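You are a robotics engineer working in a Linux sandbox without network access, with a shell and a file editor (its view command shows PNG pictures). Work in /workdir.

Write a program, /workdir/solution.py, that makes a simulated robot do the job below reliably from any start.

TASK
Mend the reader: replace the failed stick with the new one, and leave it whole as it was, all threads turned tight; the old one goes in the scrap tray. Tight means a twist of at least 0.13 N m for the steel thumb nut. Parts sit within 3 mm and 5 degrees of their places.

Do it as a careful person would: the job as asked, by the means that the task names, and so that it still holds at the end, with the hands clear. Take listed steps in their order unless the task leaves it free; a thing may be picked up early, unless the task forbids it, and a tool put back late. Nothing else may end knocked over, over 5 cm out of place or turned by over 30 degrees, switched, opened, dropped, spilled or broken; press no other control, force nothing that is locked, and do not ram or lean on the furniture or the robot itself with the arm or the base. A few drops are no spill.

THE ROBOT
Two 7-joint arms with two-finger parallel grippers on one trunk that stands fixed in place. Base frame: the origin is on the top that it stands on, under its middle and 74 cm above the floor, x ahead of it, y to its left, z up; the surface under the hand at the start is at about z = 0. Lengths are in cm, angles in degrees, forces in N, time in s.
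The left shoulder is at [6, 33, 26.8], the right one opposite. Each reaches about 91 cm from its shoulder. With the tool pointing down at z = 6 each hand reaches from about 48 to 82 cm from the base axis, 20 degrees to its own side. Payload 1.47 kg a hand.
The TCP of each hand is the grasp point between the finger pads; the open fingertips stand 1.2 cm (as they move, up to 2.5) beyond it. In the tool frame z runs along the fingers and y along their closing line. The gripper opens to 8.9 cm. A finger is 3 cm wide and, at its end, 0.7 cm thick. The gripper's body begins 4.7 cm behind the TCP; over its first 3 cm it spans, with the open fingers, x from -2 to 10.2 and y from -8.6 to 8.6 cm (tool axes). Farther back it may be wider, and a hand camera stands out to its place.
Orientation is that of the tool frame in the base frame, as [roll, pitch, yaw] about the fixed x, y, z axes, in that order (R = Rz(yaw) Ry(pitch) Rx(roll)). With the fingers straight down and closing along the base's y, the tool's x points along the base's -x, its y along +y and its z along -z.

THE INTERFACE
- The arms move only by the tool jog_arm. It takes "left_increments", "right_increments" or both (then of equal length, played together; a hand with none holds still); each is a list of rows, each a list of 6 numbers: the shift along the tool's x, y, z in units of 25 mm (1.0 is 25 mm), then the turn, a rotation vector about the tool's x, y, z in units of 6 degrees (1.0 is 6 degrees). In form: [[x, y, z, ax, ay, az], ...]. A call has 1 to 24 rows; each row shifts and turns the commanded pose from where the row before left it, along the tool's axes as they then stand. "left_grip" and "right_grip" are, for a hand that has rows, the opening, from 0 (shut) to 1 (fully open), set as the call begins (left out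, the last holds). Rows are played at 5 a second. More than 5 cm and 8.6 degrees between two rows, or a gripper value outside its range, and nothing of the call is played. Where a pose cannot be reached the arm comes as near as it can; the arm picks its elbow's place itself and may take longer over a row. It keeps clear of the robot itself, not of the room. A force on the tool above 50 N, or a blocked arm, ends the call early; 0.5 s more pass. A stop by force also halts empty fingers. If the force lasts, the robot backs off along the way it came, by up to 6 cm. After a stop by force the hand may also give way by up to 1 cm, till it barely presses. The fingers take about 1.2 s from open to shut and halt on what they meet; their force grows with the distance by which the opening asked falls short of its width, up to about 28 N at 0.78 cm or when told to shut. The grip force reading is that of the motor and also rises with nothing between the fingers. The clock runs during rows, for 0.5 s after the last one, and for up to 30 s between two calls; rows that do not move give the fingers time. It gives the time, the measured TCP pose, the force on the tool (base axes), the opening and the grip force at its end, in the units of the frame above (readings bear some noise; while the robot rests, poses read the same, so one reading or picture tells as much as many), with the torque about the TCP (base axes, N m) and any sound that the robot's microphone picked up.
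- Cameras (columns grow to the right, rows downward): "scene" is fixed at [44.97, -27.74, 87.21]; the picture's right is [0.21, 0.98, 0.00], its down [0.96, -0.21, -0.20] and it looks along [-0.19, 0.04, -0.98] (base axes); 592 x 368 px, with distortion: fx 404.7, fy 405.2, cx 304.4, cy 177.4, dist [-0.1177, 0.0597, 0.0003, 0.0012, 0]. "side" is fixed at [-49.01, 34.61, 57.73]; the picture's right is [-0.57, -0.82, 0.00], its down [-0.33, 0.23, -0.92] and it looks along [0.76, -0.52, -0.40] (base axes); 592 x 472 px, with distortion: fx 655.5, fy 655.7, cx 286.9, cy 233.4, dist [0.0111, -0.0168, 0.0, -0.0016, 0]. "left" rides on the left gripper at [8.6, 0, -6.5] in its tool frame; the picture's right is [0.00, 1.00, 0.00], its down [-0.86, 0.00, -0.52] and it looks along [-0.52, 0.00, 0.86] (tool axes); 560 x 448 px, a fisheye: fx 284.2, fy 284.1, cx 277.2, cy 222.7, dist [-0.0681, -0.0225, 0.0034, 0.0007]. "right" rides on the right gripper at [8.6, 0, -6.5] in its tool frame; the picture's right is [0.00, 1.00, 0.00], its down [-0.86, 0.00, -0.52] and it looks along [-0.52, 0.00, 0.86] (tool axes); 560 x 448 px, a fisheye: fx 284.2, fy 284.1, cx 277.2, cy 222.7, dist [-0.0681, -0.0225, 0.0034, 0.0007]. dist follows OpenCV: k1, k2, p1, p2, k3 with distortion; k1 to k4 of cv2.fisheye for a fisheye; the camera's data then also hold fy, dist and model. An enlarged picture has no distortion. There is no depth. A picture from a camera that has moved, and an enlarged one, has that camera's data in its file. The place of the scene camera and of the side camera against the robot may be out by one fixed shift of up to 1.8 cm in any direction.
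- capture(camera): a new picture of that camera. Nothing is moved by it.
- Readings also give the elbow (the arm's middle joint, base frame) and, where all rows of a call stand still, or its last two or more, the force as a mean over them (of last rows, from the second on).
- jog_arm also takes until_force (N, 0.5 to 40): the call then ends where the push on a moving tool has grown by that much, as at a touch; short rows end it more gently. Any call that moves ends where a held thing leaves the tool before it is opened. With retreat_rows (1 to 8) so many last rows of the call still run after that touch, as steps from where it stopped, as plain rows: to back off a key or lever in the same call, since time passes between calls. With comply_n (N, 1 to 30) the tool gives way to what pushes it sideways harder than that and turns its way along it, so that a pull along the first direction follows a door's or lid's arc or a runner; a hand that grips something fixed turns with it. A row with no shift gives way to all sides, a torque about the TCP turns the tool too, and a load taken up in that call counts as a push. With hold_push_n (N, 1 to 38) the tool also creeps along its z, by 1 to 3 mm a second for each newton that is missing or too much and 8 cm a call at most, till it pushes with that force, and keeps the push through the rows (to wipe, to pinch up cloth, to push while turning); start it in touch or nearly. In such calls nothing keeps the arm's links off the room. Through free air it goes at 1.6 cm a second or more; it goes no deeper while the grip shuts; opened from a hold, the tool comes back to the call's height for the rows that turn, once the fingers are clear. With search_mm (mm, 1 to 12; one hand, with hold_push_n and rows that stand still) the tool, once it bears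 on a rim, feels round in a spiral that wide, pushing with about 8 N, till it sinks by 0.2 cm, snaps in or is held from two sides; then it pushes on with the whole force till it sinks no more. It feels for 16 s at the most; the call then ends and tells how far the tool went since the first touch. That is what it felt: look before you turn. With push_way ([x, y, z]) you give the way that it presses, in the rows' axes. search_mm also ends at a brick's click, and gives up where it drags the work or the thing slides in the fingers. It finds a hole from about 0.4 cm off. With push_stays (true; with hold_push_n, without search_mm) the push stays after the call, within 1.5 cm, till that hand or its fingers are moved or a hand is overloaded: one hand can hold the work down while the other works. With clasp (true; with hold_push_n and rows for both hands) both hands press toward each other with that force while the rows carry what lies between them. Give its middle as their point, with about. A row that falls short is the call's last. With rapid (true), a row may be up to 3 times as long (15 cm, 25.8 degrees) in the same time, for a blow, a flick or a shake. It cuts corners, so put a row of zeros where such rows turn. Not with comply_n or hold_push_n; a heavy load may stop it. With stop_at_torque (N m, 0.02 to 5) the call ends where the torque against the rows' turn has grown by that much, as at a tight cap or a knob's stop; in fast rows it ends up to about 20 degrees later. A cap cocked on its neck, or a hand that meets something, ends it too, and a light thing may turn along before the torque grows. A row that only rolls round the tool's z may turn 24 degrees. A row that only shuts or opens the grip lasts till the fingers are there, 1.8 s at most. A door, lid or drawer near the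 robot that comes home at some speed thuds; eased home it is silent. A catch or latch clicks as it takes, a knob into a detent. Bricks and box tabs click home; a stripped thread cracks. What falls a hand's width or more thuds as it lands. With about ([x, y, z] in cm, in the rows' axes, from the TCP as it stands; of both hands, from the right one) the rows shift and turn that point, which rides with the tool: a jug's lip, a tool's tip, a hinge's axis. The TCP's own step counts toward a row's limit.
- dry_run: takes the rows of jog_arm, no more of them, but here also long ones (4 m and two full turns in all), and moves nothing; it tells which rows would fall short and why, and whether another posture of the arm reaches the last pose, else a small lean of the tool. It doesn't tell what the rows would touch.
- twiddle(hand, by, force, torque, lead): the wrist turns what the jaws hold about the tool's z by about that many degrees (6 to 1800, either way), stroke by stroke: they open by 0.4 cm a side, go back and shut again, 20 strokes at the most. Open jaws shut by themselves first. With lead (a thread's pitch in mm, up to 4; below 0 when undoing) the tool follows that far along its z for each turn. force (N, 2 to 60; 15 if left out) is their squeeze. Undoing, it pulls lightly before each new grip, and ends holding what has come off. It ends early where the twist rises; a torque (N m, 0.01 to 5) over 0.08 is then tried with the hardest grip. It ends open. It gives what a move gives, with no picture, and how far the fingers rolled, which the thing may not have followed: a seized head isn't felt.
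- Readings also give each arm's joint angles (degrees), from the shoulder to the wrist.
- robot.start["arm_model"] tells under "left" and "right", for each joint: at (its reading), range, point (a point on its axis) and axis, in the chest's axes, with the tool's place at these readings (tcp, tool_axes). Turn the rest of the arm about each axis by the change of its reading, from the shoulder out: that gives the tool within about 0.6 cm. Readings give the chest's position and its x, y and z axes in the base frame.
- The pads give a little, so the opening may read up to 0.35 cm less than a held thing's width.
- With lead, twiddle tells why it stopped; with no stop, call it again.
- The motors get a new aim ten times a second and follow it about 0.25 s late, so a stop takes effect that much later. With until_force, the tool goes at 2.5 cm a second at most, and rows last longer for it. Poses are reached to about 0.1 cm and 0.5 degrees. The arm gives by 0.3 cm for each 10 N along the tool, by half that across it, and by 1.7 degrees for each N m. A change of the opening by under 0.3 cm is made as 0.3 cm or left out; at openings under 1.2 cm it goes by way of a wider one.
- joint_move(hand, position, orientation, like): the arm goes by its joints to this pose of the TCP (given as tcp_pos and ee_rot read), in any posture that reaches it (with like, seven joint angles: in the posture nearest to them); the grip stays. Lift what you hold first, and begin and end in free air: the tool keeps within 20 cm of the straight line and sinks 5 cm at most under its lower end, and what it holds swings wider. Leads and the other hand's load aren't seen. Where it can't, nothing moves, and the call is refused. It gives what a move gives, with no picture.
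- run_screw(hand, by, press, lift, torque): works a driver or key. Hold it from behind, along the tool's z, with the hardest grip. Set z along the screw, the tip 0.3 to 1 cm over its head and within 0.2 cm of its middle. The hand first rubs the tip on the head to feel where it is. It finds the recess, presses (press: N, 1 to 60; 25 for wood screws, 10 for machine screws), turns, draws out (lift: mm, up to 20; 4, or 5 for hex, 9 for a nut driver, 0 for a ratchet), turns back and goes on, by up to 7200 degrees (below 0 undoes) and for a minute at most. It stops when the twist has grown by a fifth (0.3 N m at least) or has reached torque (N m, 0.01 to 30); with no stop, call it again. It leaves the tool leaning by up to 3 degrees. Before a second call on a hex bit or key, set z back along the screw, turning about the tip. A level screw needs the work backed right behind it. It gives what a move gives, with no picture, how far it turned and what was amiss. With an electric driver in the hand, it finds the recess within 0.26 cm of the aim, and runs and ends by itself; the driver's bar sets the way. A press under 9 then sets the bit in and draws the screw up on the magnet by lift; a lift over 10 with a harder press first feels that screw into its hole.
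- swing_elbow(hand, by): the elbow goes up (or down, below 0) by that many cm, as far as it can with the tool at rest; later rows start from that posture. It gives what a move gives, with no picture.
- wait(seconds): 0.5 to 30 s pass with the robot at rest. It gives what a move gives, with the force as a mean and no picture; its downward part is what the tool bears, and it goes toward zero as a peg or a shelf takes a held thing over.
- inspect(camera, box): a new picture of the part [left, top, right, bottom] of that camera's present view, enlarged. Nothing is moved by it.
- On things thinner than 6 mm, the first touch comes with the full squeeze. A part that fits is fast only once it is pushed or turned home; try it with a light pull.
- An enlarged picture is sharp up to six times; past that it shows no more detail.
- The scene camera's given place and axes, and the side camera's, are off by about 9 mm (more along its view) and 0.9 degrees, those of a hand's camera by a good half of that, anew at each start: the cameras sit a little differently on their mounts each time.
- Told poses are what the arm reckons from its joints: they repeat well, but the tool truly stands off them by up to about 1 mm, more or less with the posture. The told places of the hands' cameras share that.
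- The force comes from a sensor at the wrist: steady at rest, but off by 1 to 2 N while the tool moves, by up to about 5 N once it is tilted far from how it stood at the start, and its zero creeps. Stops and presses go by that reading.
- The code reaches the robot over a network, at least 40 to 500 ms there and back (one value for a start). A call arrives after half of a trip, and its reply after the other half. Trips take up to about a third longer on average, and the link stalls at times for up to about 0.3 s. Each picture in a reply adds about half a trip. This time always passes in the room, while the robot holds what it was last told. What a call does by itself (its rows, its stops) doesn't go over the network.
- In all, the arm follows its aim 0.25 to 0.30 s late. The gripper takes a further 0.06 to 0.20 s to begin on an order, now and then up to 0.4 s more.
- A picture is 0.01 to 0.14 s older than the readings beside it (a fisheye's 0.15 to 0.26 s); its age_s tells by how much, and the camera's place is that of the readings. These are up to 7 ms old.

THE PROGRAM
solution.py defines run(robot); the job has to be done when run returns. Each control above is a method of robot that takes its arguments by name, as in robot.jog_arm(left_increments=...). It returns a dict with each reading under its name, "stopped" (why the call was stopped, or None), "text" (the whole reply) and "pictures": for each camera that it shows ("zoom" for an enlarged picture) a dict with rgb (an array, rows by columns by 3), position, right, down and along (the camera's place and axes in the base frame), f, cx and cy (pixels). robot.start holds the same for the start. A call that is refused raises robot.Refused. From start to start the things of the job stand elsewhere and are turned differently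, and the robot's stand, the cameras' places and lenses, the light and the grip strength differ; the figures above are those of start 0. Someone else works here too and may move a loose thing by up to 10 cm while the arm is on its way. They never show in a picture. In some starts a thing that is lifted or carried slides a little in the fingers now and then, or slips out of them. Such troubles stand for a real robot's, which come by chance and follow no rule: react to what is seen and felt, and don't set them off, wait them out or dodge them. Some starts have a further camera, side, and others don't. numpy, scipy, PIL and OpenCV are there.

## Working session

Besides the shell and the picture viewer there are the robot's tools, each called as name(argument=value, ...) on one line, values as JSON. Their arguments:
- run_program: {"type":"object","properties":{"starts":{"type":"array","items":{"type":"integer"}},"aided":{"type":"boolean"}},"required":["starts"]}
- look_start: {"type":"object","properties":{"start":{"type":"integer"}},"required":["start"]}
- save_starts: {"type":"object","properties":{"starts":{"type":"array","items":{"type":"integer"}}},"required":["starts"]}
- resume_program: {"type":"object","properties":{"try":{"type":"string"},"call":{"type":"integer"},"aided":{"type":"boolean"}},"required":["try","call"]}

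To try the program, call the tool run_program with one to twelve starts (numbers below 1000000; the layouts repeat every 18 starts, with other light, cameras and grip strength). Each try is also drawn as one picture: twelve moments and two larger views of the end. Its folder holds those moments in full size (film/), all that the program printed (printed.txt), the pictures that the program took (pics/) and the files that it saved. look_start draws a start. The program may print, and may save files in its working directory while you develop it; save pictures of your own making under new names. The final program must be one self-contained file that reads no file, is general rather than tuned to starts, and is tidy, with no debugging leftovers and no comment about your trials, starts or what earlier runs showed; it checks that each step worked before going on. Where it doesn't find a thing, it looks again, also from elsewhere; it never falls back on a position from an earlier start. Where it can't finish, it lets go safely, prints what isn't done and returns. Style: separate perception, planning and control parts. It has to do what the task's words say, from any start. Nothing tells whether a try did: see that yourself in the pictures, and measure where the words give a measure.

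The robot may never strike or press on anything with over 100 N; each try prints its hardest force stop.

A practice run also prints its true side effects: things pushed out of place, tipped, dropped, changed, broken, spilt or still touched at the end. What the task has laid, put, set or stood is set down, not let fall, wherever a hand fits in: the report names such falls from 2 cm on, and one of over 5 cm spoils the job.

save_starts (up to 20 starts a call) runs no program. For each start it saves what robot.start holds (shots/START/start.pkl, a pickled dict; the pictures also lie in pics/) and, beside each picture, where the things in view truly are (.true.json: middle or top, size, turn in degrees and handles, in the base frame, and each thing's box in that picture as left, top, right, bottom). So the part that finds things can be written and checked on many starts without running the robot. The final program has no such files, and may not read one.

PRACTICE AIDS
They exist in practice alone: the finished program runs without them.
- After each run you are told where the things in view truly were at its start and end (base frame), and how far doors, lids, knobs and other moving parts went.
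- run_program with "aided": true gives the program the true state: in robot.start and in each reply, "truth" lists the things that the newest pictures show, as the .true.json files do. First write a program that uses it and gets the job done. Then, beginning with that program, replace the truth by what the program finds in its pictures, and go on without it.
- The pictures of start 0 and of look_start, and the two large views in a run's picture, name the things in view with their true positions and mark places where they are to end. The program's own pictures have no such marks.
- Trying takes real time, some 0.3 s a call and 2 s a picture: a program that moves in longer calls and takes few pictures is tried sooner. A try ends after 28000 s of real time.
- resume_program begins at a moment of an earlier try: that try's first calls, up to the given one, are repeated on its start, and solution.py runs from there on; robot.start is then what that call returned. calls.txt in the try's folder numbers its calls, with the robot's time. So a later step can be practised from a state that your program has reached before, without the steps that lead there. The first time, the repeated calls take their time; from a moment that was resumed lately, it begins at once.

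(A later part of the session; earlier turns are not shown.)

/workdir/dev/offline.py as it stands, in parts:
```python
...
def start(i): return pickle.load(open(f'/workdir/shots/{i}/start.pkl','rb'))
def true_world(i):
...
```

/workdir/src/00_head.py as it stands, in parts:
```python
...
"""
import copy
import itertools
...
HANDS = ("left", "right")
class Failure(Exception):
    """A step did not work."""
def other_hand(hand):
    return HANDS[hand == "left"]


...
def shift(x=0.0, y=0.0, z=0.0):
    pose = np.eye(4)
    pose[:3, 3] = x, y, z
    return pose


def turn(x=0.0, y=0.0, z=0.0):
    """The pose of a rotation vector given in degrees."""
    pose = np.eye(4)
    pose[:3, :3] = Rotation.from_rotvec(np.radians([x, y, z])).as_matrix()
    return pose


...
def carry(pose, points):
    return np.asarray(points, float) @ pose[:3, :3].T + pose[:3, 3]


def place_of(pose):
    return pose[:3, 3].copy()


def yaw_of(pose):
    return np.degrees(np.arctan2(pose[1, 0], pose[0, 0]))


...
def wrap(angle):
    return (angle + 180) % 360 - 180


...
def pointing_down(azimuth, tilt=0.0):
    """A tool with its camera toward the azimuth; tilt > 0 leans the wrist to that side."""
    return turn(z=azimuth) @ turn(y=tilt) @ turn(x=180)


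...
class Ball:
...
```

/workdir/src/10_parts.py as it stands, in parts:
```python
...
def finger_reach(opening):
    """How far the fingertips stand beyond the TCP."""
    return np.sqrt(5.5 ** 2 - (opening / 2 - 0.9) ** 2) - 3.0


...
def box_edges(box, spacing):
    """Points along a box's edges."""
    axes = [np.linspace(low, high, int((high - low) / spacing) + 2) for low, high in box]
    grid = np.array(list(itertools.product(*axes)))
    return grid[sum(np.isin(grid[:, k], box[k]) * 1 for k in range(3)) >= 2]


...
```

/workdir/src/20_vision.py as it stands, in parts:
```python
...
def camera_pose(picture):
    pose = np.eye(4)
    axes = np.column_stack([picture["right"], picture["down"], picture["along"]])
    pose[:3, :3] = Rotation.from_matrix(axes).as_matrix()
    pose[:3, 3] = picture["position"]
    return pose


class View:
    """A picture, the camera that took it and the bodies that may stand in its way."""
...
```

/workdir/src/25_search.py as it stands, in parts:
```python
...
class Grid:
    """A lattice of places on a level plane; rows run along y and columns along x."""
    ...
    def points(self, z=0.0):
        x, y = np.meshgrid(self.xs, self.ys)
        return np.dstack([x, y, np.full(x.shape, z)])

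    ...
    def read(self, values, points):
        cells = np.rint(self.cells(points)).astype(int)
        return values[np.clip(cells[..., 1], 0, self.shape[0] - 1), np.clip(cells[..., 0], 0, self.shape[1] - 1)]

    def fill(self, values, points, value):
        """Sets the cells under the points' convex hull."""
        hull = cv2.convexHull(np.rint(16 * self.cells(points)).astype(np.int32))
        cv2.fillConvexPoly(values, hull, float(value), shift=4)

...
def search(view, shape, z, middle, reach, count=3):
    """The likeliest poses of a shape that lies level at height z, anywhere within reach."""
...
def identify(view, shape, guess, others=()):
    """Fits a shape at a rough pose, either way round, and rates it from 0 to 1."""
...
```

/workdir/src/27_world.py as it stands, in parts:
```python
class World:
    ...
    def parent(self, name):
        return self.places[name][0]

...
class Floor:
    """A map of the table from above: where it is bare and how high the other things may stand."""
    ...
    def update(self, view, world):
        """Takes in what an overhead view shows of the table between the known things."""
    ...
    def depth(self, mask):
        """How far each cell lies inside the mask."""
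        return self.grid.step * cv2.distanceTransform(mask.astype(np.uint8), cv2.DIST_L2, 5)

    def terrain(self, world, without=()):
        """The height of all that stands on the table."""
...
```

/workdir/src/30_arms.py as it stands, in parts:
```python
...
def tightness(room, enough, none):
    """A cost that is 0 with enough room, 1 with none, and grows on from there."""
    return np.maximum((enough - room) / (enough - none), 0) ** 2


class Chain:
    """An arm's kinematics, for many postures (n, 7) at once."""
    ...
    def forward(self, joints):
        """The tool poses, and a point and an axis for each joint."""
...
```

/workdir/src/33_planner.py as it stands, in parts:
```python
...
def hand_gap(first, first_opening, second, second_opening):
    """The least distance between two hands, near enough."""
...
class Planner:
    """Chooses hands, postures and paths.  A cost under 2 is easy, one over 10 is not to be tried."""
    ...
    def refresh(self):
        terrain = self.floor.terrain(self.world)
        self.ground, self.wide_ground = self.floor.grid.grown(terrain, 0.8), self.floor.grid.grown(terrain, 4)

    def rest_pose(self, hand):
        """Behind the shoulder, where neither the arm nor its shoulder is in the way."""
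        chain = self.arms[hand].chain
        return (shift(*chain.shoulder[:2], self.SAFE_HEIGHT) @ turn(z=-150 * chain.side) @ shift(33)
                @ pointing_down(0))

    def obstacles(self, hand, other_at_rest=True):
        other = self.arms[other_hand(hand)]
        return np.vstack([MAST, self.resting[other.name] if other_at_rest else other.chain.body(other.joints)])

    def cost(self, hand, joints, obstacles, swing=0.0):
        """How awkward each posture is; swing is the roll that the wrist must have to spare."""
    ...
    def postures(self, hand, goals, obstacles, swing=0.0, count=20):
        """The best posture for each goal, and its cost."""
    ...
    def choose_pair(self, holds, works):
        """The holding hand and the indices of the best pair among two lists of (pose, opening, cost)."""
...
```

```bash
cd /workdir && cat > src/36_grasps.py <<'E'


Grasp = collections.namedtuple("Grasp", "height width opening back tilts")
NUT_GRASP = Grasp(height=0.33, width=2.1, opening=3.2, back=0.0, tilts=(0,))
STICK_GRASP = Grasp(height=0.18, width=2.2, opening=3.2, back=0.0, tilts=(0, -14, 14))
GRASPS = {"hood": Grasp(height=1.1, width=4.8, opening=6.2, back=0.0, tilts=(0, -18, 18)),
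          "heat sink": Grasp(height=0.25, width=4.4, opening=6.0, back=0.0, tilts=(0, -14, 14)),
          "plug": Grasp(height=0.22, width=1.47, opening=2.6, back=0.35, tilts=(0, -15, 15)),
          "first nut": NUT_GRASP, "second nut": NUT_GRASP, "old stick": STICK_GRASP, "new stick": STICK_GRASP}
POST_GRASP = Grasp(height=PLATE_TOP + 0.25, width=1.06, opening=2.6, back=0.0, tilts=(20, 30, 40))
FINGER_HALF_WIDTH = 1.5


def grasp_pose(grasp, azimuth, tilt):
    """The tool in a part's frame: jaws across the azimuth, the fingers' lowest corner at the grasp's height."""
    height = grasp.height + FINGER_HALF_WIDTH * np.sin(np.radians(abs(tilt)))
    return shift(-grasp.back, 0, height) @ pointing_down(azimuth, tilt) @ shift(z=-finger_reach(grasp.width))


def grasps_of(name, azimuths=(0, 180)):
    """The ways to hold a part, each with a cost."""
    grasp = GRASPS[name]
    return [(grasp_pose(grasp, azimuth, tilt), 1.5 * (tilt != 0) + abs(wrap(2 * azimuth)) / 100)
            for azimuth in azimuths for tilt in grasp.tilts]


def post_holds():
    """Ways to hold the reader by the flats of a post: (tool in the reader's frame, opening, cost)."""
    holds = []
    for x, azimuth, tilt, sign in itertools.product((-STUD_X, STUD_X), range(0, 360, 60), POST_GRASP.tilts, (-1, 1)):
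        lean = turn(z=azimuth) @ shift(sign)
        if lean[0, 3] * x > 0:
            pose = shift(x) @ shift(*-0.8 * place_of(lean)) @ grasp_pose(POST_GRASP, azimuth, sign * tilt)
            holds.append((pose, POST_GRASP.opening, abs(tilt - 28) / 25 + 0.5 * (azimuth % 180 != 0)))
    return holds


def stick_presses():
    """Ways to hold the reader down with shut fingers on its stick, leaning away from the plug."""
    presses = []
    tip = np.array([(x, y, finger_reach(0)) for x in (-FINGER_HALF_WIDTH, FINGER_HALF_WIDTH) for y in (-0.7, 0.7)])
    for x, azimuth, tilt in itertools.product((1.8, 2.9), range(0, 360, 30), (18, 27, 36)):
        pose = turn(y=tilt) @ pointing_down(azimuth)
        corners = carry(pose, tip)
        lowest = corners[corners[:, 2] < corners[:, 2].min() + 0.01].mean(0)
        pose = shift(*([x, 0, SEATS["old stick"][2, 3] + STICK_HEIGHT] - lowest)) @ pose
        presses.append((pose, 0.0, 0.3 * (x - 1.8) + (tilt - 18) / 25 + 0.7 * (azimuth % 90 != 0)))
    return presses


class Parking:
    """Finds places on the bare table for the parts that come off."""

    def __init__(self, arms, world, floor):
        self.world, self.floor = world, floor
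        self.shoulders = np.array([arm.chain.shoulder[:2] for arm in arms.values()])

    @staticmethod
    def footprint(name):
        reach = GRASPS[name].opening / 2 + 1.2
        fingers = box_edges(((-1.6, 1.6), (-reach, reach), (0, 0)), 1.5)
        corners = SHAPES[name].corners()
        body = box_edges([(low, high) for low, high in zip(corners.min(0), corners.max(0) * [1, 1, 0])], 1.5)
        return np.unique(np.vstack([fingers, body]), axis=0)

    def ranked(self, name, blocked):
        """All poses with room for the part, the best first, and their costs."""
        grid, reader = self.floor.grid, self.world.pose("reader")
        room = self.floor.depth(blocked == 0)
        places = Grid(place_of(reader) - 38, place_of(reader) + 38, 1.5).points().reshape(-1, 3)
        places = places[grid.read(room, places) > 2]
        reach = np.linalg.norm(places[:, None, :2] - self.shoulders, axis=2)
        far = (0.05 * np.linalg.norm(places - place_of(reader), axis=1)
               + 2 * (tightness(reach, 28, 20) + tightness(reach, 60, 70)).min(1))
        poses, costs = [], []
        for yaw in range(-180, 180, 15 if SHAPES[name].repeat else 60):
            rotation = turn(z=yaw_of(reader) + yaw)
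            gap = grid.read(room, places[:, None] + carry(rotation, self.footprint(name))).min(1)
            poses += [shift(*place) @ rotation for place in places[gap > 0.7]]
            costs += list((far + 2 * tightness(gap, 3, 0.7) + abs(yaw) / 300)[gap > 0.7])
        if not poses:
            raise Failure(f"there is no room to put the {name} down")
        order = np.argsort(costs)
        return np.array(poses)[order], np.array(costs)[order]

    def places(self, name, count=50):
        """A spread of good places for a part that leave room for the covers still to come off."""
        floor = self.floor
        blocked = (~floor.known | floor.clutter | (floor.terrain(self.world) > 0)).astype(np.float32)
        for later in ("heat sink", "hood"):
            if later != name and self.world.parent(later) == "reader":
                best = self.ranked(later, blocked)[0][0]
                floor.grid.fill(blocked, carry(best, 1.08 * SHAPES[later].corners()), 1)
        poses, costs = self.ranked(name, blocked)
        chosen, left = [], np.ones(len(poses), bool)
        while left.any() and len(chosen) < count:
            chosen.append(left.argmax())
            offsets = poses - poses[chosen[-1]]
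            left &= (np.linalg.norm(offsets[:, :2, 3], axis=1) > 5) | (np.linalg.norm(offsets[:, :2, 0], axis=1) > 0.7)
        return poses[chosen], costs[chosen]
E
sed -i 's/^import copy/import collections\nimport copy/' src/00_head.py
cat > dev/t_plan.py <<'E'
exec(open('/workdir/dev/offline.py').read())
class Fake:
    def __init__(s,st,h,W):
        s.name=h; s.chain=Chain(st['arm_model'][h],[0,0,26.8]); s.joints=np.array(st[h+'_joint angles']); s.at_rest=True; s.opening=3.; s.W=W
    @property
    def pose(s): return s.chain.forward(s.joints[None])[0][0]
def setup(i):
    s=start(i); W=true_world(i); p=s['pictures']['scene']; pose=camera_pose(p); v=View(p,pose)
    r,f=identify(v,SHAPES['hood'],search(v,SHAPES['hood'],2.6,(32,-20),45)[0])
    pose=shift(*(place_of(W.pose('hood'))-place_of(f.pose)))@pose
    A={h:Fake(s,h,W) for h in HANDS}
    balls=np.vstack([A[h].chain.body(A[h].joints) for h in HANDS]+[MAST])
    v=View(p,pose,[Ball(b[:3],b[3]+1.5) for b in balls]); F=Floor(); F.update(v,W)
    P=Planner(A,W,F)
    for h in HANDS: A[h].joints=P.postures(h,[P.rest_pose(h)],MAST)[0][0]
    return W,F,A,P,v
if __name__=='__main__':
  for i in map(int,sys.argv[1:]):
    W,F,A,P,v=setup(i); t=time.time(); P.refresh(); print('---',i)
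    if i==0: print([A[h].joints for h in HANDS])
    out=[]
    for n in NUTS+('hood','plug','old stick','new stick','tray'):
        G=[g for g,c in grasps_of('old stick' if n=='tray' else n)]; T=[W.pose(n)@g for g in G]; k=len(G)//2; o=n
        for h in HANDS:
            J,C=P.postures(h,T,P.obstacles(h),24*(n in NUTS),40); o+=f' {h[0]} {min(C[0],C[k]):.1f}'+(f'({C.min():.1f})' if k>1 else '')+('F' if abs(J[C.argmin(),4])>90 else '')
        out.append(o)
    print(' | '.join(out)); R=W.pose('reader')
    for tag,holds,works in (('plug',stick_presses(),[(SEATS['plug']@g,2.6,c) for g,c in grasps_of('plug',(0,180,-25,25,155,205))]),('stick',post_holds(),[(SEATS['old stick']@shift(x)@g,3.2,c) for g,c in grasps_of('old stick') for x in (-1,1)])):
        H=[(R@p,o,c) for p,o,c in holds]; K=[(R@p,o,c) for p,o,c in works]; t=time.time()
        try:
            h,a,b=P.choose_pair(H,K); ca=P.postures(h,[H[a][0]],MAST,count=60); cb=P.postures(other_hand(h),[K[b][0]],MAST,count=60)
            d=lambda T:f'x {T[0,3]:.1f} az {yaw_of(T):.0f} lean {np.degrees(np.arcsin(-T[0,2])):.0f}'
            print('  ',tag,'holder',h,d(holds[a][0]),f'c {ca[1][0]:.1f}',ca[0][0].round(),'| worker',d(works[b][0]),f'c {cb[1][0]:.1f}',cb[0][0].round(),f'gap {hand_gap(*H[a][:2],*K[b][:2]):.1f} t {time.time()-t:.1f}')
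        except Failure as e: print('  ',tag,e,time.time()-t)
E
python3 dev/t_plan.py $(seq 0 17)
```

```text
--- 0
[array([-140.43,  -29.1 ,   -7.2 ,  125.52,   -3.52,   83.4 ,    3.68]), array([-151.31,  -28.83,    0.99,  125.56,    0.47,   83.26,   -0.51])]
first nut l 0.0 r 0.1 | second nut l 0.0 r 0.0 | hood l 0.0(0.0) r 0.0(0.0) | plug l 0.5(0.5) r 0.6(0.6) | old stick l 0.8(0.8) r 0.8(0.8) | new stick l 2.8(2.5) r 5.7(4.5)F | tray l 50.4(0.0) r 0.6(0.3)
   plug holder right x 3.1 az 0 lean 36 c 1.2 [ 12.   5.   0. 146.  36.  56.  28.] | worker x -4.5 az 180 lean -0 c 0.5 [  58.   22.    7.  122.   -5.   36. -155.] gap 1.7 t 0.6
   stick holder right x 8.4 az 0 lean 30 c 0.1 [ 11.   8.  -3. 143.  30.  53.  29.] | worker x -0.4 az 180 lean -0 c 0.8 [  52.   29.   12.  112.   -9.   40. -154.] gap 2.0 t 0.3
--- 1
first nut l 0.0 r 0.0 | second nut l 0.0 r 0.0 | hood l 0.0(0.0) r 0.0(0.0) | plug l 0.5(0.5) r 0.5(0.5) | old stick l 0.8(0.8) r 0.8(0.8) | new stick l 0.0(0.0) r 3.7(1.1) | tray l 0.0(0.0) r 0.6(0.1)
   plug holder right x 3.1 az 0 lean 36 c 1.4 [  99.   41.  -73.  162.  -58.  -63. -141.] | worker x -4.5 az 180 lean -0 c 0.5 [ 49.  12.  -1. 137.   0.  31. 111.] gap 1.7 t 0.5
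   stick holder right x 8.4 az 0 lean 30 c 1.4 [  98.   29.  -79.  169.  -66.  -51. -148.] | worker x -0.4 az 180 lean -0 c 0.8 [ 55.  15.  -2. 133.   1.  32. 115.] gap 2.0 t 0.3
--- 2
first nut l 0.0 r 0.0 | second nut l 0.0 r 0.0 | hood l 0.0(0.0) r 0.0(0.0) | plug l 0.5(0.5) r 0.5(0.5) | old stick l 0.8(0.8) r 0.8(0.8) | new stick l 0.0(0.0) r 3.3(0.9) | tray l 0.0(0.0) r 0.6(0.1)
   plug holder right x 1.6 az 0 lean 27 c 1.7 [ 126.   19.  -85.  162.  -60.  -24. -119.] | worker x -5.2 az 180 lean -15 c 0.7 [ 44.   8.   1. 142.  29.  32.  68.] gap 1.8 t 0.6
   stick holder right x -8.4 az 120 lean -19 c 0.9 [ 40.  36.  -1. 101.  31.  74.  32.] | worker x 1.6 az 0 lean -0 c 0.8 [ 62.  11.  -4. 139.   1.  30. -74.] gap 1.6 t 0.4
--- 3
first nut l 0.2 r 0.0 | second nut l 0.0 r 0.0 | hood l 0.0(0.0) r 0.0(0.0) | plug l 0.5(0.5) r 0.5(0.5) | old stick l 0.8(0.8) r 0.8(0.8) | new stick l 0.0(0.0) r 2.4(1.4)F | tray l 0.0(0.0) r 2.8(2.2)F
   plug holder right x 3.1 az 0 lean 36 c 1.5 [  86.   25.  -50.  154.  -67.  -48. -154.] | worker x -4.5 az 180 lean -0 c 0.5 [ 49.  -7.   0. 162.   0.  26. 136.] gap 1.7 t 0.6
   stick holder right x 8.4 az 0 lean 30 c 0.7 [  97.   31.  -68.  158.  -76.  -52. -149.] | worker x -0.4 az 180 lean -0 c 0.8 [ 57.  -1.  -2. 156.  -0.  26. 141.] gap 2.0 t 0.3
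--- 4
first nut l 0.0 r 0.0 | second nut l 0.0 r 0.0 | hood l 0.0(0.0) r 0.0(0.0) | plug l 0.5(0.5) r 0.5(0.5) | old stick l 0.8(0.8) r 0.8(0.8) | new stick l 0.0(0.0) r 1.6(0.2) | tray l 0.0(0.0) r 0.0(0.0)
   plug holder right x 3.1 az 0 lean 36 c 1.4 [-25.  29.  63. 158. -19. -14. 141.] | worker x -4.5 az 180 lean -0 c 0.5 [ 44.  -3.  -0. 156.  -0.  26. 132.] gap 1.7 t 0.6
   stick holder right x 8.4 az 0 lean 30 c 0.5 [-42.  25.  77. 164.  -4.  -7. 127.] | worker x -0.4 az 180 lean -0 c 0.8 [ 51.   3.  -2. 151.   0.  27. 137.] gap 2.0 t 0.3
--- 5
first nut l 0.0 r 0.0 | second nut l 0.0 r 0.7 | hood l 0.0(0.0) r 0.0(0.0) | plug l 0.5(0.5) r 0.5(0.5) | old stick l 0.8(0.8) r 0.8(0.8) | new stick l 0.0(0.0) r 2.5(1.6)F | tray l 0.0(0.0) r 0.0(0.0)
   plug holder right x 3.1 az 0 lean 36 c 3.5 [ 114.  -34.  -84.  169. -146.   15.  -82.] | worker x -4.5 az 180 lean -0 c 0.5 [ 64.   2.  -1. 151.   0.  27. 133.] gap 1.7 t 0.6
   stick holder left x -8.4 az 180 lean -30 c 0.5 [ 49.  -3.   2. 160.  76.  26.  51.] | worker x 1.6 az 0 lean -0 c 1.1 [-12. -25.  82. 158.  47.  35. 139.] gap 2.7 t 0.3
--- 6
first nut l 1.3 r 0.0 | second nut l 0.0 r 0.0 | hood l 0.0(0.0) r 0.0(0.0) | plug l 1.1(0.7) r 0.5(0.5) | old stick l 0.8(0.8) r 0.8(0.8) | new stick l 0.1(0.0) r 4.4(1.8) | tray l 0.0(0.0) r 0.0(0.0)
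   plug holder right x 3.1 az 0 lean 36 c 1.4 [-36.  56.  73. 152. -60.  20. 142.] | worker x -4.5 az 180 lean -0 c 1.1 [ 121.  -35.  -67.  168.  -54.   41. -130.] gap 1.7 t 0.6
   stick holder right x 8.4 az 0 lean 30 c 0.2 [ 46.   2.   6. 153.  64.  32.  50.] | worker x -0.4 az 180 lean -0 c 0.9 [ 107.  -13.  -45.  164.  -20.   26. -154.] gap 2.0 t 0.3
--- 7
first nut l 0.0 r 0.0 | second nut l 0.0 r 0.0 | hood l 0.0(0.0) r 0.0(0.0) | plug l 0.5(0.5) r 0.5(0.5) | old stick l 0.8(0.8) r 0.8(0.8) | new stick l 0.0(0.0) r 0.1(0.0) | tray l 0.0(0.0) r 1.9(0.7)
   plug holder right x 3.1 az 0 lean 36 c 1.2 [ 24.  13.   1. 137.  55.  45.  44.] | worker x -4.5 az 180 lean -0 c 0.6 [ 81.  15. -32. 136.  15.  32. 153.] gap 1.7 t 0.6
   stick holder right x 8.4 az 0 lean 30 c 0.1 [ 21.  13.  -0. 137.  47.  43.  46.] | worker x -0.4 az 180 lean -0 c 0.8 [ 73.  20. -23. 127.  14.  35. 156.] gap 2.0 t 0.3
--- 8
first nut l 0.2 r 0.0 | second nut l 0.0 r 0.1 | hood l 0.0(0.0) r 0.0(0.0) | plug l 0.5(0.5) r 0.5(0.5) | old stick l 0.8(0.8) r 0.8(0.8) | new stick l 0.0(0.0) r 4.3(1.6)F | tray l 0.0(0.0) r 0.0(0.0)
   plug holder right x 3.1 az 0 lean 36 c 2.4 [ 137.   46.  -80.  171.  -48.  -62. -128.] | worker x -4.5 az 180 lean -0 c 0.5 [ 61.  -8.  -0. 162.  -0.  26. 133.] gap 1.7 t 0.6
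   stick holder right x 8.4 az 0 lean 30 c 2.8 [ 119.  -27.  -78.  169. -133.   13.  -84.] | worker x -0.4 az 180 lean -0 c 0.8 [ 69.  -2.  -3. 157.  -0.  26. 139.] gap 2.0 t 0.4
--- 9
first nut l 0.0 r 0.1 | second nut l 0.0 r 0.5 | hood l 0.0(0.0) r 0.5(0.1) | plug l 0.5(0.5) r 0.9(0.7) | old stick l 0.8(0.8) r 1.4(1.2) | new stick l 6.4(1.0) r 9.7(3.1)F | tray l 0.0(0.0) r 2.1(1.6)F
   plug holder right x 3.1 az 0 lean 36 c 1.2 [ 10.  -9.  11. 164.  50.  50.  31.] | worker x -4.5 az 180 lean -0 c 0.6 [  61.   14.   12.  134.   -5.   32. -156.] gap 1.7 t 0.6
   stick holder right x 8.4 az 0 lean 30 c 0.1 [ 12.  -8.   2. 162.  40.  46.  33.] | worker x -0.4 az 180 lean -0 c 0.8 [  55.   21.   16.  126.  -10.   35. -154.] gap 2.0 t 0.3
--- 10
first nut l 0.3 r 0.0 | second nut l 0.0 r 0.0 | hood l 0.0(0.0) r 0.0(0.0) | plug l 0.6(0.6) r 0.5(0.5) | old stick l 0.8(0.8) r 0.8(0.8) | new stick l 0.0(0.0) r 0.1(0.0) | tray l 0.0(0.0) r 0.0(0.0)
   plug holder right x 3.1 az 0 lean 36 c 1.6 [ 106.   39.  -68.  160.  -67.  -65. -152.] | worker x -4.5 az 180 lean -0 c 0.6 [ 60.  -9.  -1. 163.  -0.  26. 152.] gap 1.7 t 0.6
   stick holder right x 8.4 az 0 lean 30 c 0.9 [ 105.   37.  -76.  164.  -76.  -61. -154.] | worker x -0.4 az 180 lean -0 c 0.8 [ 60.  -2.   2. 156.   0.  26. 154.] gap 2.0 t 0.3
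--- 11
first nut l 0.0 r 0.0 | second nut l 0.0 r 0.4 | hood l 0.0(0.0) r 0.0(0.0) | plug l 0.5(0.5) r 0.5(0.5) | old stick l 0.8(0.8) r 0.8(0.8) | new stick l 0.0(0.0) r 2.0(0.4) | tray l 0.0(0.0) r 0.0(0.0)
   plug holder right x 3.1 az 0 lean 36 c 2.8 [ 33. -14.  11. 170.  94.  29.  43.] | worker x -4.5 az 180 lean -0 c 0.5 [ 64.   6.  -1. 145.   0.  29. 156.] gap 1.7 t 0.7
   stick holder right x 8.4 az 0 lean 30 c 1.9 [113. -44. -80. 160. 125. -21. -12.] | worker x -0.4 az 180 lean -0 c 0.8 [ 75.  13.  -9. 137.   4.  31. 155.] gap 2.0 t 0.3
--- 12
first nut l 0.0 r 0.0 | second nut l 0.0 r 0.0 | hood l 0.0(0.0) r 0.0(0.0) | plug l 0.5(0.5) r 0.5(0.5) | old stick l 0.8(0.8) r 0.8(0.8) | new stick l 0.0(0.0) r 0.5(0.0) | tray l 0.0(0.0) r 0.0(0.0)
   plug holder right x 3.1 az 0 lean 36 c 1.2 [ 27.  12.  -0. 138.  48.  51.  39.] | worker x -4.5 az 180 lean -0 c 0.7 [  -0.   17.   53.  139.  -25.   33. -157.] gap 1.7 t 0.6
   stick holder left x -8.4 az 180 lean -30 c 1.2 [  9.  13.  59. 166.  40. -29. 154.] | worker x 1.6 az 0 lean -0 c 0.8 [ 45.   6.  -0. 146.   0.  28.  94.] gap 2.7 t 0.3
--- 13
first nut l 0.0 r 0.0 | second nut l 0.0 r 0.1 | hood l 0.0(0.0) r 0.0(0.0) | plug l 0.5(0.5) r 0.5(0.5) | old stick l 0.8(0.8) r 0.8(0.8) | new stick l 0.7(0.3) r 3.6(2.1)F | tray l 0.0(0.0) r 0.2(0.0)
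   plug holder right x 3.1 az 0 lean 36 c 1.7 [ 52.  -7. -13. 163.  81.  30.  43.] | worker x -4.5 az 180 lean -0 c 0.6 [101.   6. -39. 147.   8.  28. 157.] gap 1.7 t 0.6
   stick holder right x 8.4 az 0 lean 30 c 0.5 [ 36. -10.  -4. 167.  68.  30.  48.] | worker x -0.4 az 180 lean -0 c 0.8 [ 97.  13. -33. 139.  14.  31. 154.] gap 2.0 t 0.3
--- 14
first nut l 0.0 r 0.5 | second nut l 0.0 r 0.0 | hood l 0.0(0.0) r 0.0(0.0) | plug l 0.5(0.5) r 0.5(0.5) | old stick l 0.8(0.8) r 0.8(0.8) | new stick l 0.0(0.0) r 1.7(0.8) | tray l 0.0(0.0) r 0.6(0.1)
   plug holder right x 3.1 az 0 lean 36 c 1.3 [  83.   23.  -51.  159.  -59.  -45. -155.] | worker x -4.5 az 180 lean -0 c 0.5 [ 45.   3.   1. 150.  -0.  27. 120.] gap 1.7 t 0.6
   stick holder right x 8.4 az 0 lean 30 c 0.7 [  97.   28.  -71.  162.  -70.  -49. -147.] | worker x -0.4 az 180 lean -0 c 0.8 [ 55.   7.  -3. 145.   1.  28. 125.] gap 2.0 t 0.3
--- 15
first nut l 0.0 r 0.6 | second nut l 107.6 r 3.3F | hood l 0.5(0.0) r 1.9(0.3) | plug l 0.5(0.5) r 1.8(0.9) | old stick l 1.4(1.0) r 2.5(1.7) | new stick l 101.9(100.8) r 0.0(0.0) | tray l 111.6(105.0) r 0.9(0.0)
   plug holder right x 1.6 az 0 lean 27 c 2.7 [ 41. -42. -73. 166. 146. -25. -44.] | worker x -5.2 az 180 lean -15 c 0.7 [ 69.  50.  -3.  76.  21.  51. 100.] gap 1.8 t 0.7
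   stick holder left x -8.4 az 180 lean -30 c 0.1 [59. 47.  2. 84. 38. 47. 80.] | worker x -0.4 az 0 lean -0 c 2.7 [ 92. -26. -80. 159. 132. -36.   9.] gap 1.5 t 0.3
--- 16
first nut l 0.0 r 0.0 | second nut l 0.0 r 0.0 | hood l 0.0(0.0) r 0.0(0.0) | plug l 0.5(0.5) r 0.5(0.5) | old stick l 0.8(0.8) r 0.8(0.8) | new stick l 0.0(0.0) r 4.1(1.7)F | tray l 0.0(0.0) r 0.6(0.1)
   plug holder right x 3.1 az 0 lean 36 c 1.5 [ 106.   44.  -76.  164.  -54.  -63. -135.] | worker x -4.5 az 180 lean -0 c 0.5 [ 47.  12.   1. 137.  -0.  31. 107.] gap 1.7 t 0.5
   stick holder left x -8.4 az 180 lean -30 c 0.1 [ 31.  13.   1. 137.  50.  41.  49.] | worker x 1.6 az 0 lean -0 c 1.0 [105.  10. -54. 146.  17.  29. 157.] gap 2.7 t 0.3
--- 17
first nut l 0.0 r 0.0 | second nut l 0.0 r 0.0 | hood l 0.0(0.0) r 0.0(0.0) | plug l 0.5(0.5) r 0.5(0.5) | old stick l 0.8(0.8) r 0.8(0.8) | new stick l 0.0(0.0) r 1.9(1.5)F | tray l 0.0(0.0) r 0.2(0.0)
   plug holder right x 3.1 az 0 lean 36 c 1.2 [ 24.  10.  -0. 141.  58.  44.  44.] | worker x -4.5 az 180 lean -0 c 0.5 [ 64.  15. -14. 133.   7.  32. 156.] gap 1.7 t 0.6
   stick holder right x 8.4 az 0 lean 30 c 0.1 [ 16.  10.   2. 142.  49.  41.  46.] | worker x -0.4 az 180 lean -0 c 0.8 [ 65.  21. -14. 124.   9.  35. 156.] gap 2.0 t 0.3
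```

```bash
cd /workdir && ls runs runs/017_start1 && grep -n -i "hold_push\|until_force" runs/017_start1/calls.txt | cut -c1-330 | tail -5; echo; tail -22 runs/017_start1/printed.txt | cut -c1-260; echo ------; cat runs/023_start1/printed.txt | cut -c1-230 | tail -40
```

```text
runs:
002_start0
003_start1
004_start1
005_start1
006_start1
007_start1
008_start1
009_start1
010_start1
011_start1
012_start1
013_start1
014_start1
015_start1
016_start1
017_start1
018_start1
019_start1
020_start1
021_start1
022_start1
023_start1
024_start1

runs/017_start1:
calls.txt
film
film.png
pics
printed.txt
s_P0.png
s_P2.png
s_P3.png
shots.pkl
solution.py

 r t 585.5 p [32.04, -5.01, 4.94] r [-179.7, 20.3, -116.9] F [-4.9, -1.5, 24.6] T [-0.14, 0.23, -0.02] w 0.0 ff 21.9 q [51.2, 1.1, 4.1, 157.3, 59.5, 2.7, 113.2]
   >> right joints allow a turn about the tool's z of: [70.0, -280.0] | heard: pop
 l t 597.4 p [35.19, 1.3, 4.38] r [180.0, 15.1, 63.3] F [-0.6, 0.1, 0.5] T [0.01, -0.09, 0.02] w 2.6 ff 0.0 q [-2.0, 15.1, 44.0, 140.8, 10.0, 24.9, 95.0]
   >> left joints allow a turn about the tool's z of: [320.0, -90.0]
 l t 599.9 p [35.17, 1.29, 4.42] r [180.0, 15.0, 63.3] F [-1.4, 0.2, 0.4] T [0.04, -0.11, 0.01] w 1.47 ff 27.8 q [-2.0, 15.0, 44.1, 140.8, 10.0, 24.9, 95.0]
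[-3.4, -0.1, -1.7] [35.18, 1.29, 4.42] [-5.3, -2.6, 24.5] [32.05, -5.01, 4.94] None
[-3.3, -0.6, -4.9] [35.18, 1.29, 4.42] [-5.3, -2.5, 25.2] [32.06, -5.01, 4.94] None
[0.3, -0.9, -9.9] [35.17, 1.29, 4.42] [-5.2, -2.1, 24.8] [32.06, -5.01, 4.94] None
[-2.5, 2.3, 0.0] [35.24, 1.28, 4.92] [-4.3, -3.6, 28.4] [32.05, -5.02, 4.94] pop
[-1.3, 0.7, -0.3] [35.24, 1.28, 4.93] [-2.9, -1.5, 22.9] [32.06, -5.01, 4.94] None
[-0.9, 0.1, 0.5] [35.25, 1.27, 5.08] [-2.9, -1.7, 22.3] [32.06, -5.01, 4.94] None
[-0.6, 0.0, 0.3] [35.26, 1.26, 5.16] [-4.0, -2.5, 26.6] [32.06, -5.01, 4.94] None
[-0.8, 0.2, 0.0] [35.25, 1.27, 5.26] [-2.8, -1.5, 22.2] [32.06, -5.01, 4.94] None
[-0.9, 0.1, 0.2] [35.24, 1.27, 5.36] [-3.6, -2.2, 26.2] [32.06, -5.01, 4.94] None
[-0.8, 0.3, 0.2] [35.26, 1.28, 5.49] [-3.0, -2.0, 22.9] [32.06, -5.01, 4.94] None
[-0.9, 0.3, 0.1] [35.23, 1.26, 5.6] [-2.7, -1.5, 22.1] [32.06, -5.01, 4.94] None
[-0.7, 0.1, 0.3] [35.24, 1.26, 5.69] [-4.5, -3.2, 27.8] [32.06, -5.01, 4.94] None
[-0.7, 0.2, 0.4] [35.24, 1.26, 5.78] [-3.5, -2.8, 23.6] [32.06, -5.01, 4.94] None
[-0.8, 0.2, 0.2] [35.23, 1.25, 5.87] [-3.2, -1.7, 26.0] [32.06, -5.01, 4.94] None
   T reader base [33.0, -3.1, 2.0] -117.0 0 [0.0, 3.9]
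   T retaining plug [34.9, 0.6, 3.3] -117.0 1 [2.2, 4.3]
   T failed stick [33.0, -3.3, 1.8] -27.0 90 [1.4, 2.2]
------
 r t 749.2 p [29.21, -10.63, 4.06] r [-180.0, 27.9, -117.3] F [-3.9, -3.7, 14.8] T [-0.11, 0.17, 0.01] w 2.64 ff 1.5 q [122.9, -9.5, -77.3, 155.0, 143.6, -0.6, 17.1]
 r t 751.1 p [29.21, -10.63, 4.06] r [-180.0, 27.9, -117.3] F [-4.0, -3.8, 14.7] T [-0.09, 0.14, 0.0] w 2.64 ff 1.6 q [122.9, -9.5, -77.3, 155.0, 143.6, -0.6, 17.1]
 r t 753.0 p [29.21, -10.63, 4.06] r [-180.0, 27.9, -117.3] F [-3.9, -3.8, 14.8] T [-0.11, 0.16, 0.01] w 2.64 ff 1.8 q [122.9, -9.5, -77.3, 155.0, 143.6, -0.6, 17.1]
 r t 754.5 p [29.23, -10.62, 4.05] r [179.9, 27.7, -117.4] F [-5.5, -7.3, 21.2] T [-0.18, 0.22, 0.03] w 2.68 ff 2.1 q [123.9, -9.5, -78.1, 154.9, 143.0, -0.9, 18.0]
   >> right joints allow a turn about the tool's z of: [200.0, -210.0]
 r t 756.1 p [29.25, -10.65, 4.09] r [179.7, 27.7, -117.4] F [0.0, 0.0, -0.3] T [0.03, -0.02, -0.01] w 2.53 ff 0.0 q [123.6, -9.8, -78.0, 154.9, 142.8, -1.1, 17.9]
   >> right joints allow a turn about the tool's z of: [200.0, -220.0] | stops so far: 1, the hardest at 51 N | stopped in row 3 (right hand): the force on the tool passed its limit at 51 N (the readings are from after the stop); 
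 r t 757.6 p [29.29, -10.68, 4.06] r [179.9, 27.5, -117.4] F [-1.5, -2.8, 6.0] T [-0.07, -0.02, -0.05] w 2.6 ff 0.0 q [124.1, -9.5, -78.3, 154.8, 142.8, -1.1, 18.3]
   >> right joints allow a turn about the tool's z of: [200.0, -220.0] | stops so far: 1, the hardest at 51 N
 r t 759.1 p [29.29, -10.68, 4.06] r [179.9, 27.5, -117.4] F [-1.4, -2.7, 6.1] T [-0.09, 0.0, -0.03] w 2.6 ff 0.0 q [124.1, -9.5, -78.3, 154.8, 142.8, -1.1, 18.3]
   >> right joints allow a turn about the tool's z of: [200.0, -220.0] | stops so far: 1, the hardest at 51 N
 r t 765.6 p [29.18, -10.62, 4.39] r [-179.9, 28.2, -116.7] F [-1.0, 0.0, 0.7] T [0.1, 0.03, 0.05] w 1.08 ff 28.3 q [119.3, -10.3, -73.9, 155.1, 143.9, -1.2, 16.0]
down
[ 0.3 -0.5  0.6] [0.17 0.01 4.26] [-0. -1.  0.] None
[ 0.2 -0.6  1.4] [0.18 0.   4.18] [-0.3 -1.   0.1] None
[ 0.4 -0.5  1. ] [0.18 0.   4.18] [ 0.  -0.9  0. ] None
[ 0.2 -1.   3.7] [0.19 0.01 4.18] [-0.4 -1.   0. ] None
[-0.  -1.3  4.4] [0.19 0.01 4.18] [-0.  -0.8 -0.1] None
[-0.1 -1.7  6.4] [0.19 0.02 4.16] [-0.3 -1.  -0.1] None
```

```bash
cd /workdir && head -12 runs/024_start1/calls.txt | cut -c1-200; tail -12 runs/024_start1/calls.txt | cut -c1-260; cat solution.py; grep -h "STOP\|>>" runs/*/printed.txt | cut -c1-220 | sort | uniq -c | sort -rn | head -30
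```

```text
1 2.5 s jog_arm
2 7.6 s jog_arm
3 9.1 s jog_arm
4 10.2 s jog_arm
5 12.0 s jog_arm
6 12.4 s capture
7 15.0 s jog_arm
8 15.4 s capture
9 17.3 s jog_arm
10 17.7 s capture
11 20.3 s jog_arm
12 20.6 s capture
506 821.9 s jog_arm
507 823.4 s jog_arm
508 824.9 s jog_arm
509 826.4 s jog_arm
510 827.9 s jog_arm
511 829.4 s jog_arm
512 830.9 s jog_arm
513 831.2 s inspect
514 832.9 s jog_arm
515 834.4 s jog_arm
516 835.9 s jog_arm
517 836.3 s inspect
import sys; sys.path.insert(0,'/workdir/dev')
from lib import *
def run(robot):
    b=mk(robot,1); h='left'
    c=np.array([32.93,-3.2,0]); yaw=-117; W=lambda x,y,z: c+rz(yaw)@[x,y,z]
    R=tool(yaw+180)
    def step(dx,dz,n):
        for i in range(n):
            r=b.call('jog_arm',left_increments=[[-dx/2.5,0,-dz/2.5,0,0,0]]+Z*2); print(np.round(rz(-yaw)@r['left_force'],1),np.round(rz(-yaw)@(r['left_tcp_pos']-c),2),np.round(rz(-yaw)@r['right_force'],1),r.get('heard'),r['stopped'])
            if r.get('heard'): return
    print('fwd'); step(.08,0,18); b.zoom(h,'S1',W(-3,0,2),2.5); b.show('reader base','failed stick')
    step(.08,0,2); b.zoom(h,'S2',W(-3,0,2),2.5)
    print('back'); step(-.08,0,20); b.zoom(h,'S3',W(-3,0,2),2.5); b.show('reader base','failed stick')
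    step(-.08,0,3); b.zoom(h,'S4',W(-3,0,2),2.5)
      8    >> fingers rolled: -44.0 | strokes: 1
      4    >> right joints allow a turn about the tool's z of: [200.0, -160.0]
      2   STOP right stopped in row 6 (right hand): the force on the tool changed by as much as was asked; the 
      2   STOP right stopped in row 4 (right hand): the force on the tool changed by as much as was asked; the 
      2   STOP left stopped in row 6 (left hand): the force on the tool changed by as much as was asked; the c
      2    >> right joints allow a turn about the tool's z of: [210.0, -150.0]
      2    >> right joints allow a turn about the tool's z of: [200.0, -220.0] | stops so far: 1, the hardest at 51 N
      1   STOP right stopped in row 9 (right hand): the force on the tool changed by as much as was asked; the 
      1   STOP right stopped in row 7 (right hand): the force on the tool changed by as much as was asked; the 
      1   STOP right stopped in row 2 (right hand): the force on the tool passed its limit at 81 N (the readings are from after the stop); the commanded pose is now the measured one
      1   STOP right stopped in row 2 (right hand): the force on the tool changed by as much as was asked; the commanded pose now lies on the row's line, as far along as the tool got
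      1   STOP right stopped in row 1 (right hand): the force on the tool passed its limit at 72 N (the readings are from after the stop); the commanded pose is now the measured one
      1   STOP left stopped in row 4 (left hand): the force on the tool changed by as much as was asked; the commanded pose now lies on the row's line, as far along as the tool got
      1   STOP left stopped in row 2 (left hand): the force on the tool changed by as much as was asked; the commanded pose now lies on the row's line, as far along as the tool got
      1   STOP left stopped in row 2 (left hand): the force on the tool changed by as much as was asked (hand 
      1   STOP left stopped in row 11 (left hand): the force on the tool changed by as much as was asked; the 
      1    >> right joints allow a turn about the tool's z of: [70.0, -280.0] | heard: pop
      1    >> right joints allow a turn about the tool's z of: [60.0, -360.0]
      1    >> right joints allow a turn about the tool's z of: [60.0, -290.0] | stopped in row 4 (right hand): the force on the tool changed by as much as was asked; the commanded pose now lies on the row's line, as far along as
      1    >> right joints allow a turn about the tool's z of: [280.0, -110.0] | stops so far: 1, the hardest at 72 N
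      1    >> right joints allow a turn about the tool's z of: [240.0, -200.0]
      1    >> right joints allow a turn about the tool's z of: [210.0, -180.0]
      1    >> right joints allow a turn about the tool's z of: [200.0, -220.0] | stops so far: 1, the hardest at 51 N | stopped in row 3 (right hand): the force on the tool passed its limit at 51 N (the readings are from after t
      1    >> right joints allow a turn about the tool's z of: [200.0, -210.0]
      1    >> right joints allow a turn about the tool's z of: [200.0, -150.0]
      1    >> right joints allow a turn about the tool's z of: [170.0, -220.0]
      1    >> left joints allow a turn about the tool's z of: [330.0, -70.0] | heard: snap | stopped in row 2 (left hand): the force on the tool changed by as much as was asked (hand on the other arm); the commanded pose now lie
      1    >> left joints allow a turn about the tool's z of: [320.0, -90.0]
      1    >> left joints allow a turn about the tool's z of: [100.0, -360.0]
      1    >> fingers rolled: 0.0 | strokes: 0 | stopped: the jaws are shut, and hold nothing
```

```bash
cd /workdir && cat runs/017_start1/solution.py; cat runs/024_start1/printed.txt | cut -c1-150 | head -60; sed -n 1,40p runs/011_start1/solution.py
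```

```text
import sys; sys.path.insert(0,'/workdir/dev')
from lib import *
import time
def run(robot):
    b=mk(robot,1); t0=time.time()
    c=np.array([33.0,-3.1,0]); yaw=-117; W=lambda x,y,z: c+rz(yaw)@[x,y,z]
    h='right'; R=tool(yaw,20); tip=lambda P,R: P-R[:,2]*2.42
    mv(b,h,W(6,0,16),tool(yaw+180),grip=0); mv(b,h,W(6,0,16),tool(yaw+90)); mv(b,h,W(6,0,16),tool(yaw+10))
    mv(b,h,tip(W(1.5,0,6),R),R)
    r=mv(b,h,tip(W(1.5,0,3.4),R),R); r=mv(b,h,tip(W(1.5,0,2),R),R,step=.3,until_force=3); b.extra(r)
    r=b.call('jog_arm',right_increments=Z*8,hold_push_n=25,push_way=[float(x) for x in R.T@[0,0,-1]],push_stays=True); b.say(h); b.extra(r)
    h='left'; R=tool(yaw+180,15)
    mv(b,h,W(-14,0,16),R,grip=2.6)
    mv(b,h,tip(W(-4.3,0,5),R),R); 
    r=mv(b,h,tip(W(-4.3,0,2.1),R),R,step=.8,until_force=5); b.say(h); b.extra(r)
    b.zoom('side','P0',W(0,0,10),16)
    b.grip(h,0,2); b.say(h)
    d=R.T@[0,0,.04]
    for i in range(14):
        r=b.call('jog_arm',left_increments=[list(d)+[0,0,0]]+Z*2); print(r['left_force'],r['left_tcp_pos'],r['right_force'],r['right_tcp_pos'],r.get('heard'))
    b.zoom('side','P2',W(-4,0,2),6); b.zoom(h,'P3',W(-4,0,3),2.5); b.show('reader base','retaining plug','failed stick')
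fwd
[-0.3 -1.8  6.5] [0.18 0.05 4.15] [ 0.2 -0.7 -0.1] None None
[-1.7 -1.   5.5] [0.21 0.05 4.14] [ 0.2 -1.   0.2] None None
[-2.4 -1.7  6.9] [0.24 0.04 4.14] [ 0.5 -0.6  0.4] None None
[-1.7 -0.5  4. ] [0.45 0.04 4.06] [ 0.1 -0.8  0. ] None None
[-1.2 -0.6  4.2] [0.58 0.03 4.06] [ 0.7 -1.   1. ] None None
[-1.4 -1.   4.4] [0.59 0.03 4.06] [ 0.2 -0.7  0.1] None None
[-1.5 -0.4  4.5] [0.73 0.02 4.06] [-0. -1.  0.] None None
[-1.2 -0.3  3.5] [0.73 0.02 4.06] [ 0.3 -0.8  0.1] None None
[-3.5 -0.8  4.9] [0.74 0.03 4.06] [ 0.7 -0.5  0.9] None None
[-5.1 -2.1  6.3] [0.74 0.03 4.06] [-0.1 -0.7  0.1] None None
[-5.2 -1.7  6. ] [0.75 0.03 4.06] [ 0.1 -0.8  0.1] None None
[-6.7 -1.4  5.7] [0.77 0.03 4.07] [ 0.9 -0.3  0.6] None None
[-8.3 -2.8  7.5] [0.79 0.03 4.06] [ 0.9 -0.1  0. ] None None
[-8.7 -0.8  5.6] [0.82 0.02 4.06] [2.5 0.  0.6] None None
[-10.2  -1.8   6.7] [0.84 0.03 4.06] [ 3.6 -0.1  1.5] None None
[-9.7 -2.   6.7] [0.84 0.04 4.06] [ 2.7 -0.1  0. ] None None
[-12.   -1.8   7.6] [0.91 0.07 4.1 ] [3.5 1.  0. ] None None
[-11.9  -2.1   7.9] [0.92 0.07 4.1 ] [3.3 0.9 0. ] None None
   T reader base [32.9, -3.3, 2.0] -117.0 0 [0.0, 3.9]
   T failed stick [32.8, -3.6, 1.8] -27.0 89 [1.4, 2.3]
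[-12.   -3.2   7.5] [1.04 0.01 4.04] [5.4 0.9 2.4] snap None
back
[-10.4  -2.3   7.5] [1.04 0.01 4.04] [4.9 0.6 1.2] None None
[-8.2 -2.6  7. ] [1.03 0.02 4.04] [5.  1.1 2. ] None None
[-8.4 -2.4  7.1] [1.03 0.02 4.04] [5.  1.  1.8] None None
[-6.4 -1.   5.9] [1.03 0.01 4.03] [4.3 0.7 0.2] None None
[-4.7 -2.2  6.3] [1.02 0.02 4.03] [5.3 0.9 2. ] None None
[-3.6 -0.7  3.9] [1.02 0.02 4.03] [4.8 0.9 1.2] None None
[-2.5 -0.2  4.6] [1.03 0.01 4.03] [4.4 1.  0.8] None None
[-0.8 -0.5  3.8] [1.03 0.01 4.03] [5.  0.9 1.9] None None
[1.8 1.1 2.9] [ 1.01 -0.    4.03] [3.8 0.2 0.2] None None
[ 1.5 -1.   4. ] [ 0.99 -0.01  4.05] [4.3 0.3 1.9] None None
[ 2.1 -1.1  3.9] [ 0.98 -0.01  4.05] [4.1 0.3 1.2] None None
[ 1.4 -1.3  4.8] [ 0.91 -0.04  4.04] [ 2.6 -0.4  0.6] None None
[3.9 0.9 1.8] [ 0.87 -0.05  4.04] [ 0.4 -0.9  0.2] None None
[ 4.1 -1.4  3.4] [ 0.86 -0.06  4.04] [ 0.  -1.3  0.7] None None
[5.9 0.  2.2] [ 0.85 -0.05  4.04] [-0.3 -1.   0.8] None None
[6.8 0.1 2. ] [ 0.73 -0.03  4.05] [-2.  -1.1  0.2] None None
[ 0.2 -1.1  4.2] [0.29 0.02 4.04] [-2.9 -1.3 -0.1] pop None
   T reader base [32.9, -3.1, 2.0] -117.0 0 [0.0, 3.9]
   T failed stick [33.1, -3.0, 1.8] -27.0 90 [1.4, 2.2]
[-0.3 -0.8  3.9] [0.29 0.02 4.04] [-2.8 -1.6  0.2] None None
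[ 1.2 -1.4  4.3] [ 0.21 -0.    4.03] [-2.9 -1.1  0.2] None None
[2.2 0.7 2.7] [ 0.17 -0.01  4.03] [-2.7 -1.5  0.1] None None
import sys; sys.path.insert(0,'/workdir/dev')
from lib import *
import time
def run(robot):
    b=mk(robot,1); t0=time.time()
    c=np.array([32.9,-3.1,0]); yaw=-117; W=lambda x,y,z: c+rz(yaw)@[x,y,z]
    for h,sx,az,park,n in (('right',8,yaw+180,W(8,8,0),0),('left',-8,yaw,W(0,8,0),40)):
        A=24; z=6.15 if h=='right' else 5.75
        if h=='left':
            mv(b,h,W(sx,0,14),tool(az-A),grip=2.8); mv(b,h,W(sx,0,8),tool(az-A),fine=1)
            mv(b,h,W(sx,0,z),tool(az-A),step=.6,until_force=5); b.say(h)
        for i in range(n+16):
            r=b.call('jog_arm',**{h+'_increments':Z+[[0,0,0,0,0,-A/6]]*2,h+'_grip':1.7/8.9})
            z=min(z+0.1*2*A/360,6.2)
            if r['stopped']: b.say(h,str(i))
            if i>=n:
                f0=r[h+'_force'][2]
                r=b.call('jog_arm',**{h+'_increments':[[0,0,-.06,0,0,0]]*2+Z*2}); f1=r[h+'_force'][2]
                print(h,i,f0,f1,r[h+'_tcp_pos'])
                if f1>-1.5: break
                r=b.call('jog_arm',**{h+'_increments':[[0,0,.06,0,0,0]]*2})
            rows=Z+[[0,0,0,0,0,A/6]]*2
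            if i%7==6:
                p,R=b.pose(h); rows=Z+b.rows(p,R,W(sx,0,z),tool(az-A),astep=8.3)
            r=b.call('jog_arm',**{h+'_increments':rows,h+'_grip':2.7/8.9})
        else: return
        mv(b,h,W(sx,0,7.2),step=.3); b.say(h,'lifted')
        b.zoom(h,h+'n0',W(sx,0,4.5),2.5); b.show('steel thumb nut','reader base')
        if b.last[h+'_force'][2]<-2: return
        mv(b,h,W(sx,0,9),tool(az)); b.zoom(h,h+'n1',W(sx,0,4.5),3)
        mv(b,h,park+[0,0,9]); mv(b,h,park+[0,0,3.5]); r=mv(b,h,park+[0,0,2.4],step=.2,until_force=3); b.say(h,'down')
        b.grip(h,3.5,2); mv(b,h,park+[0,0,12])
        if h=='right': mv(b,h,[34,-25,22])
    mv(b,'left',[32,22,25])
    print('real',time.time()-t0)
```

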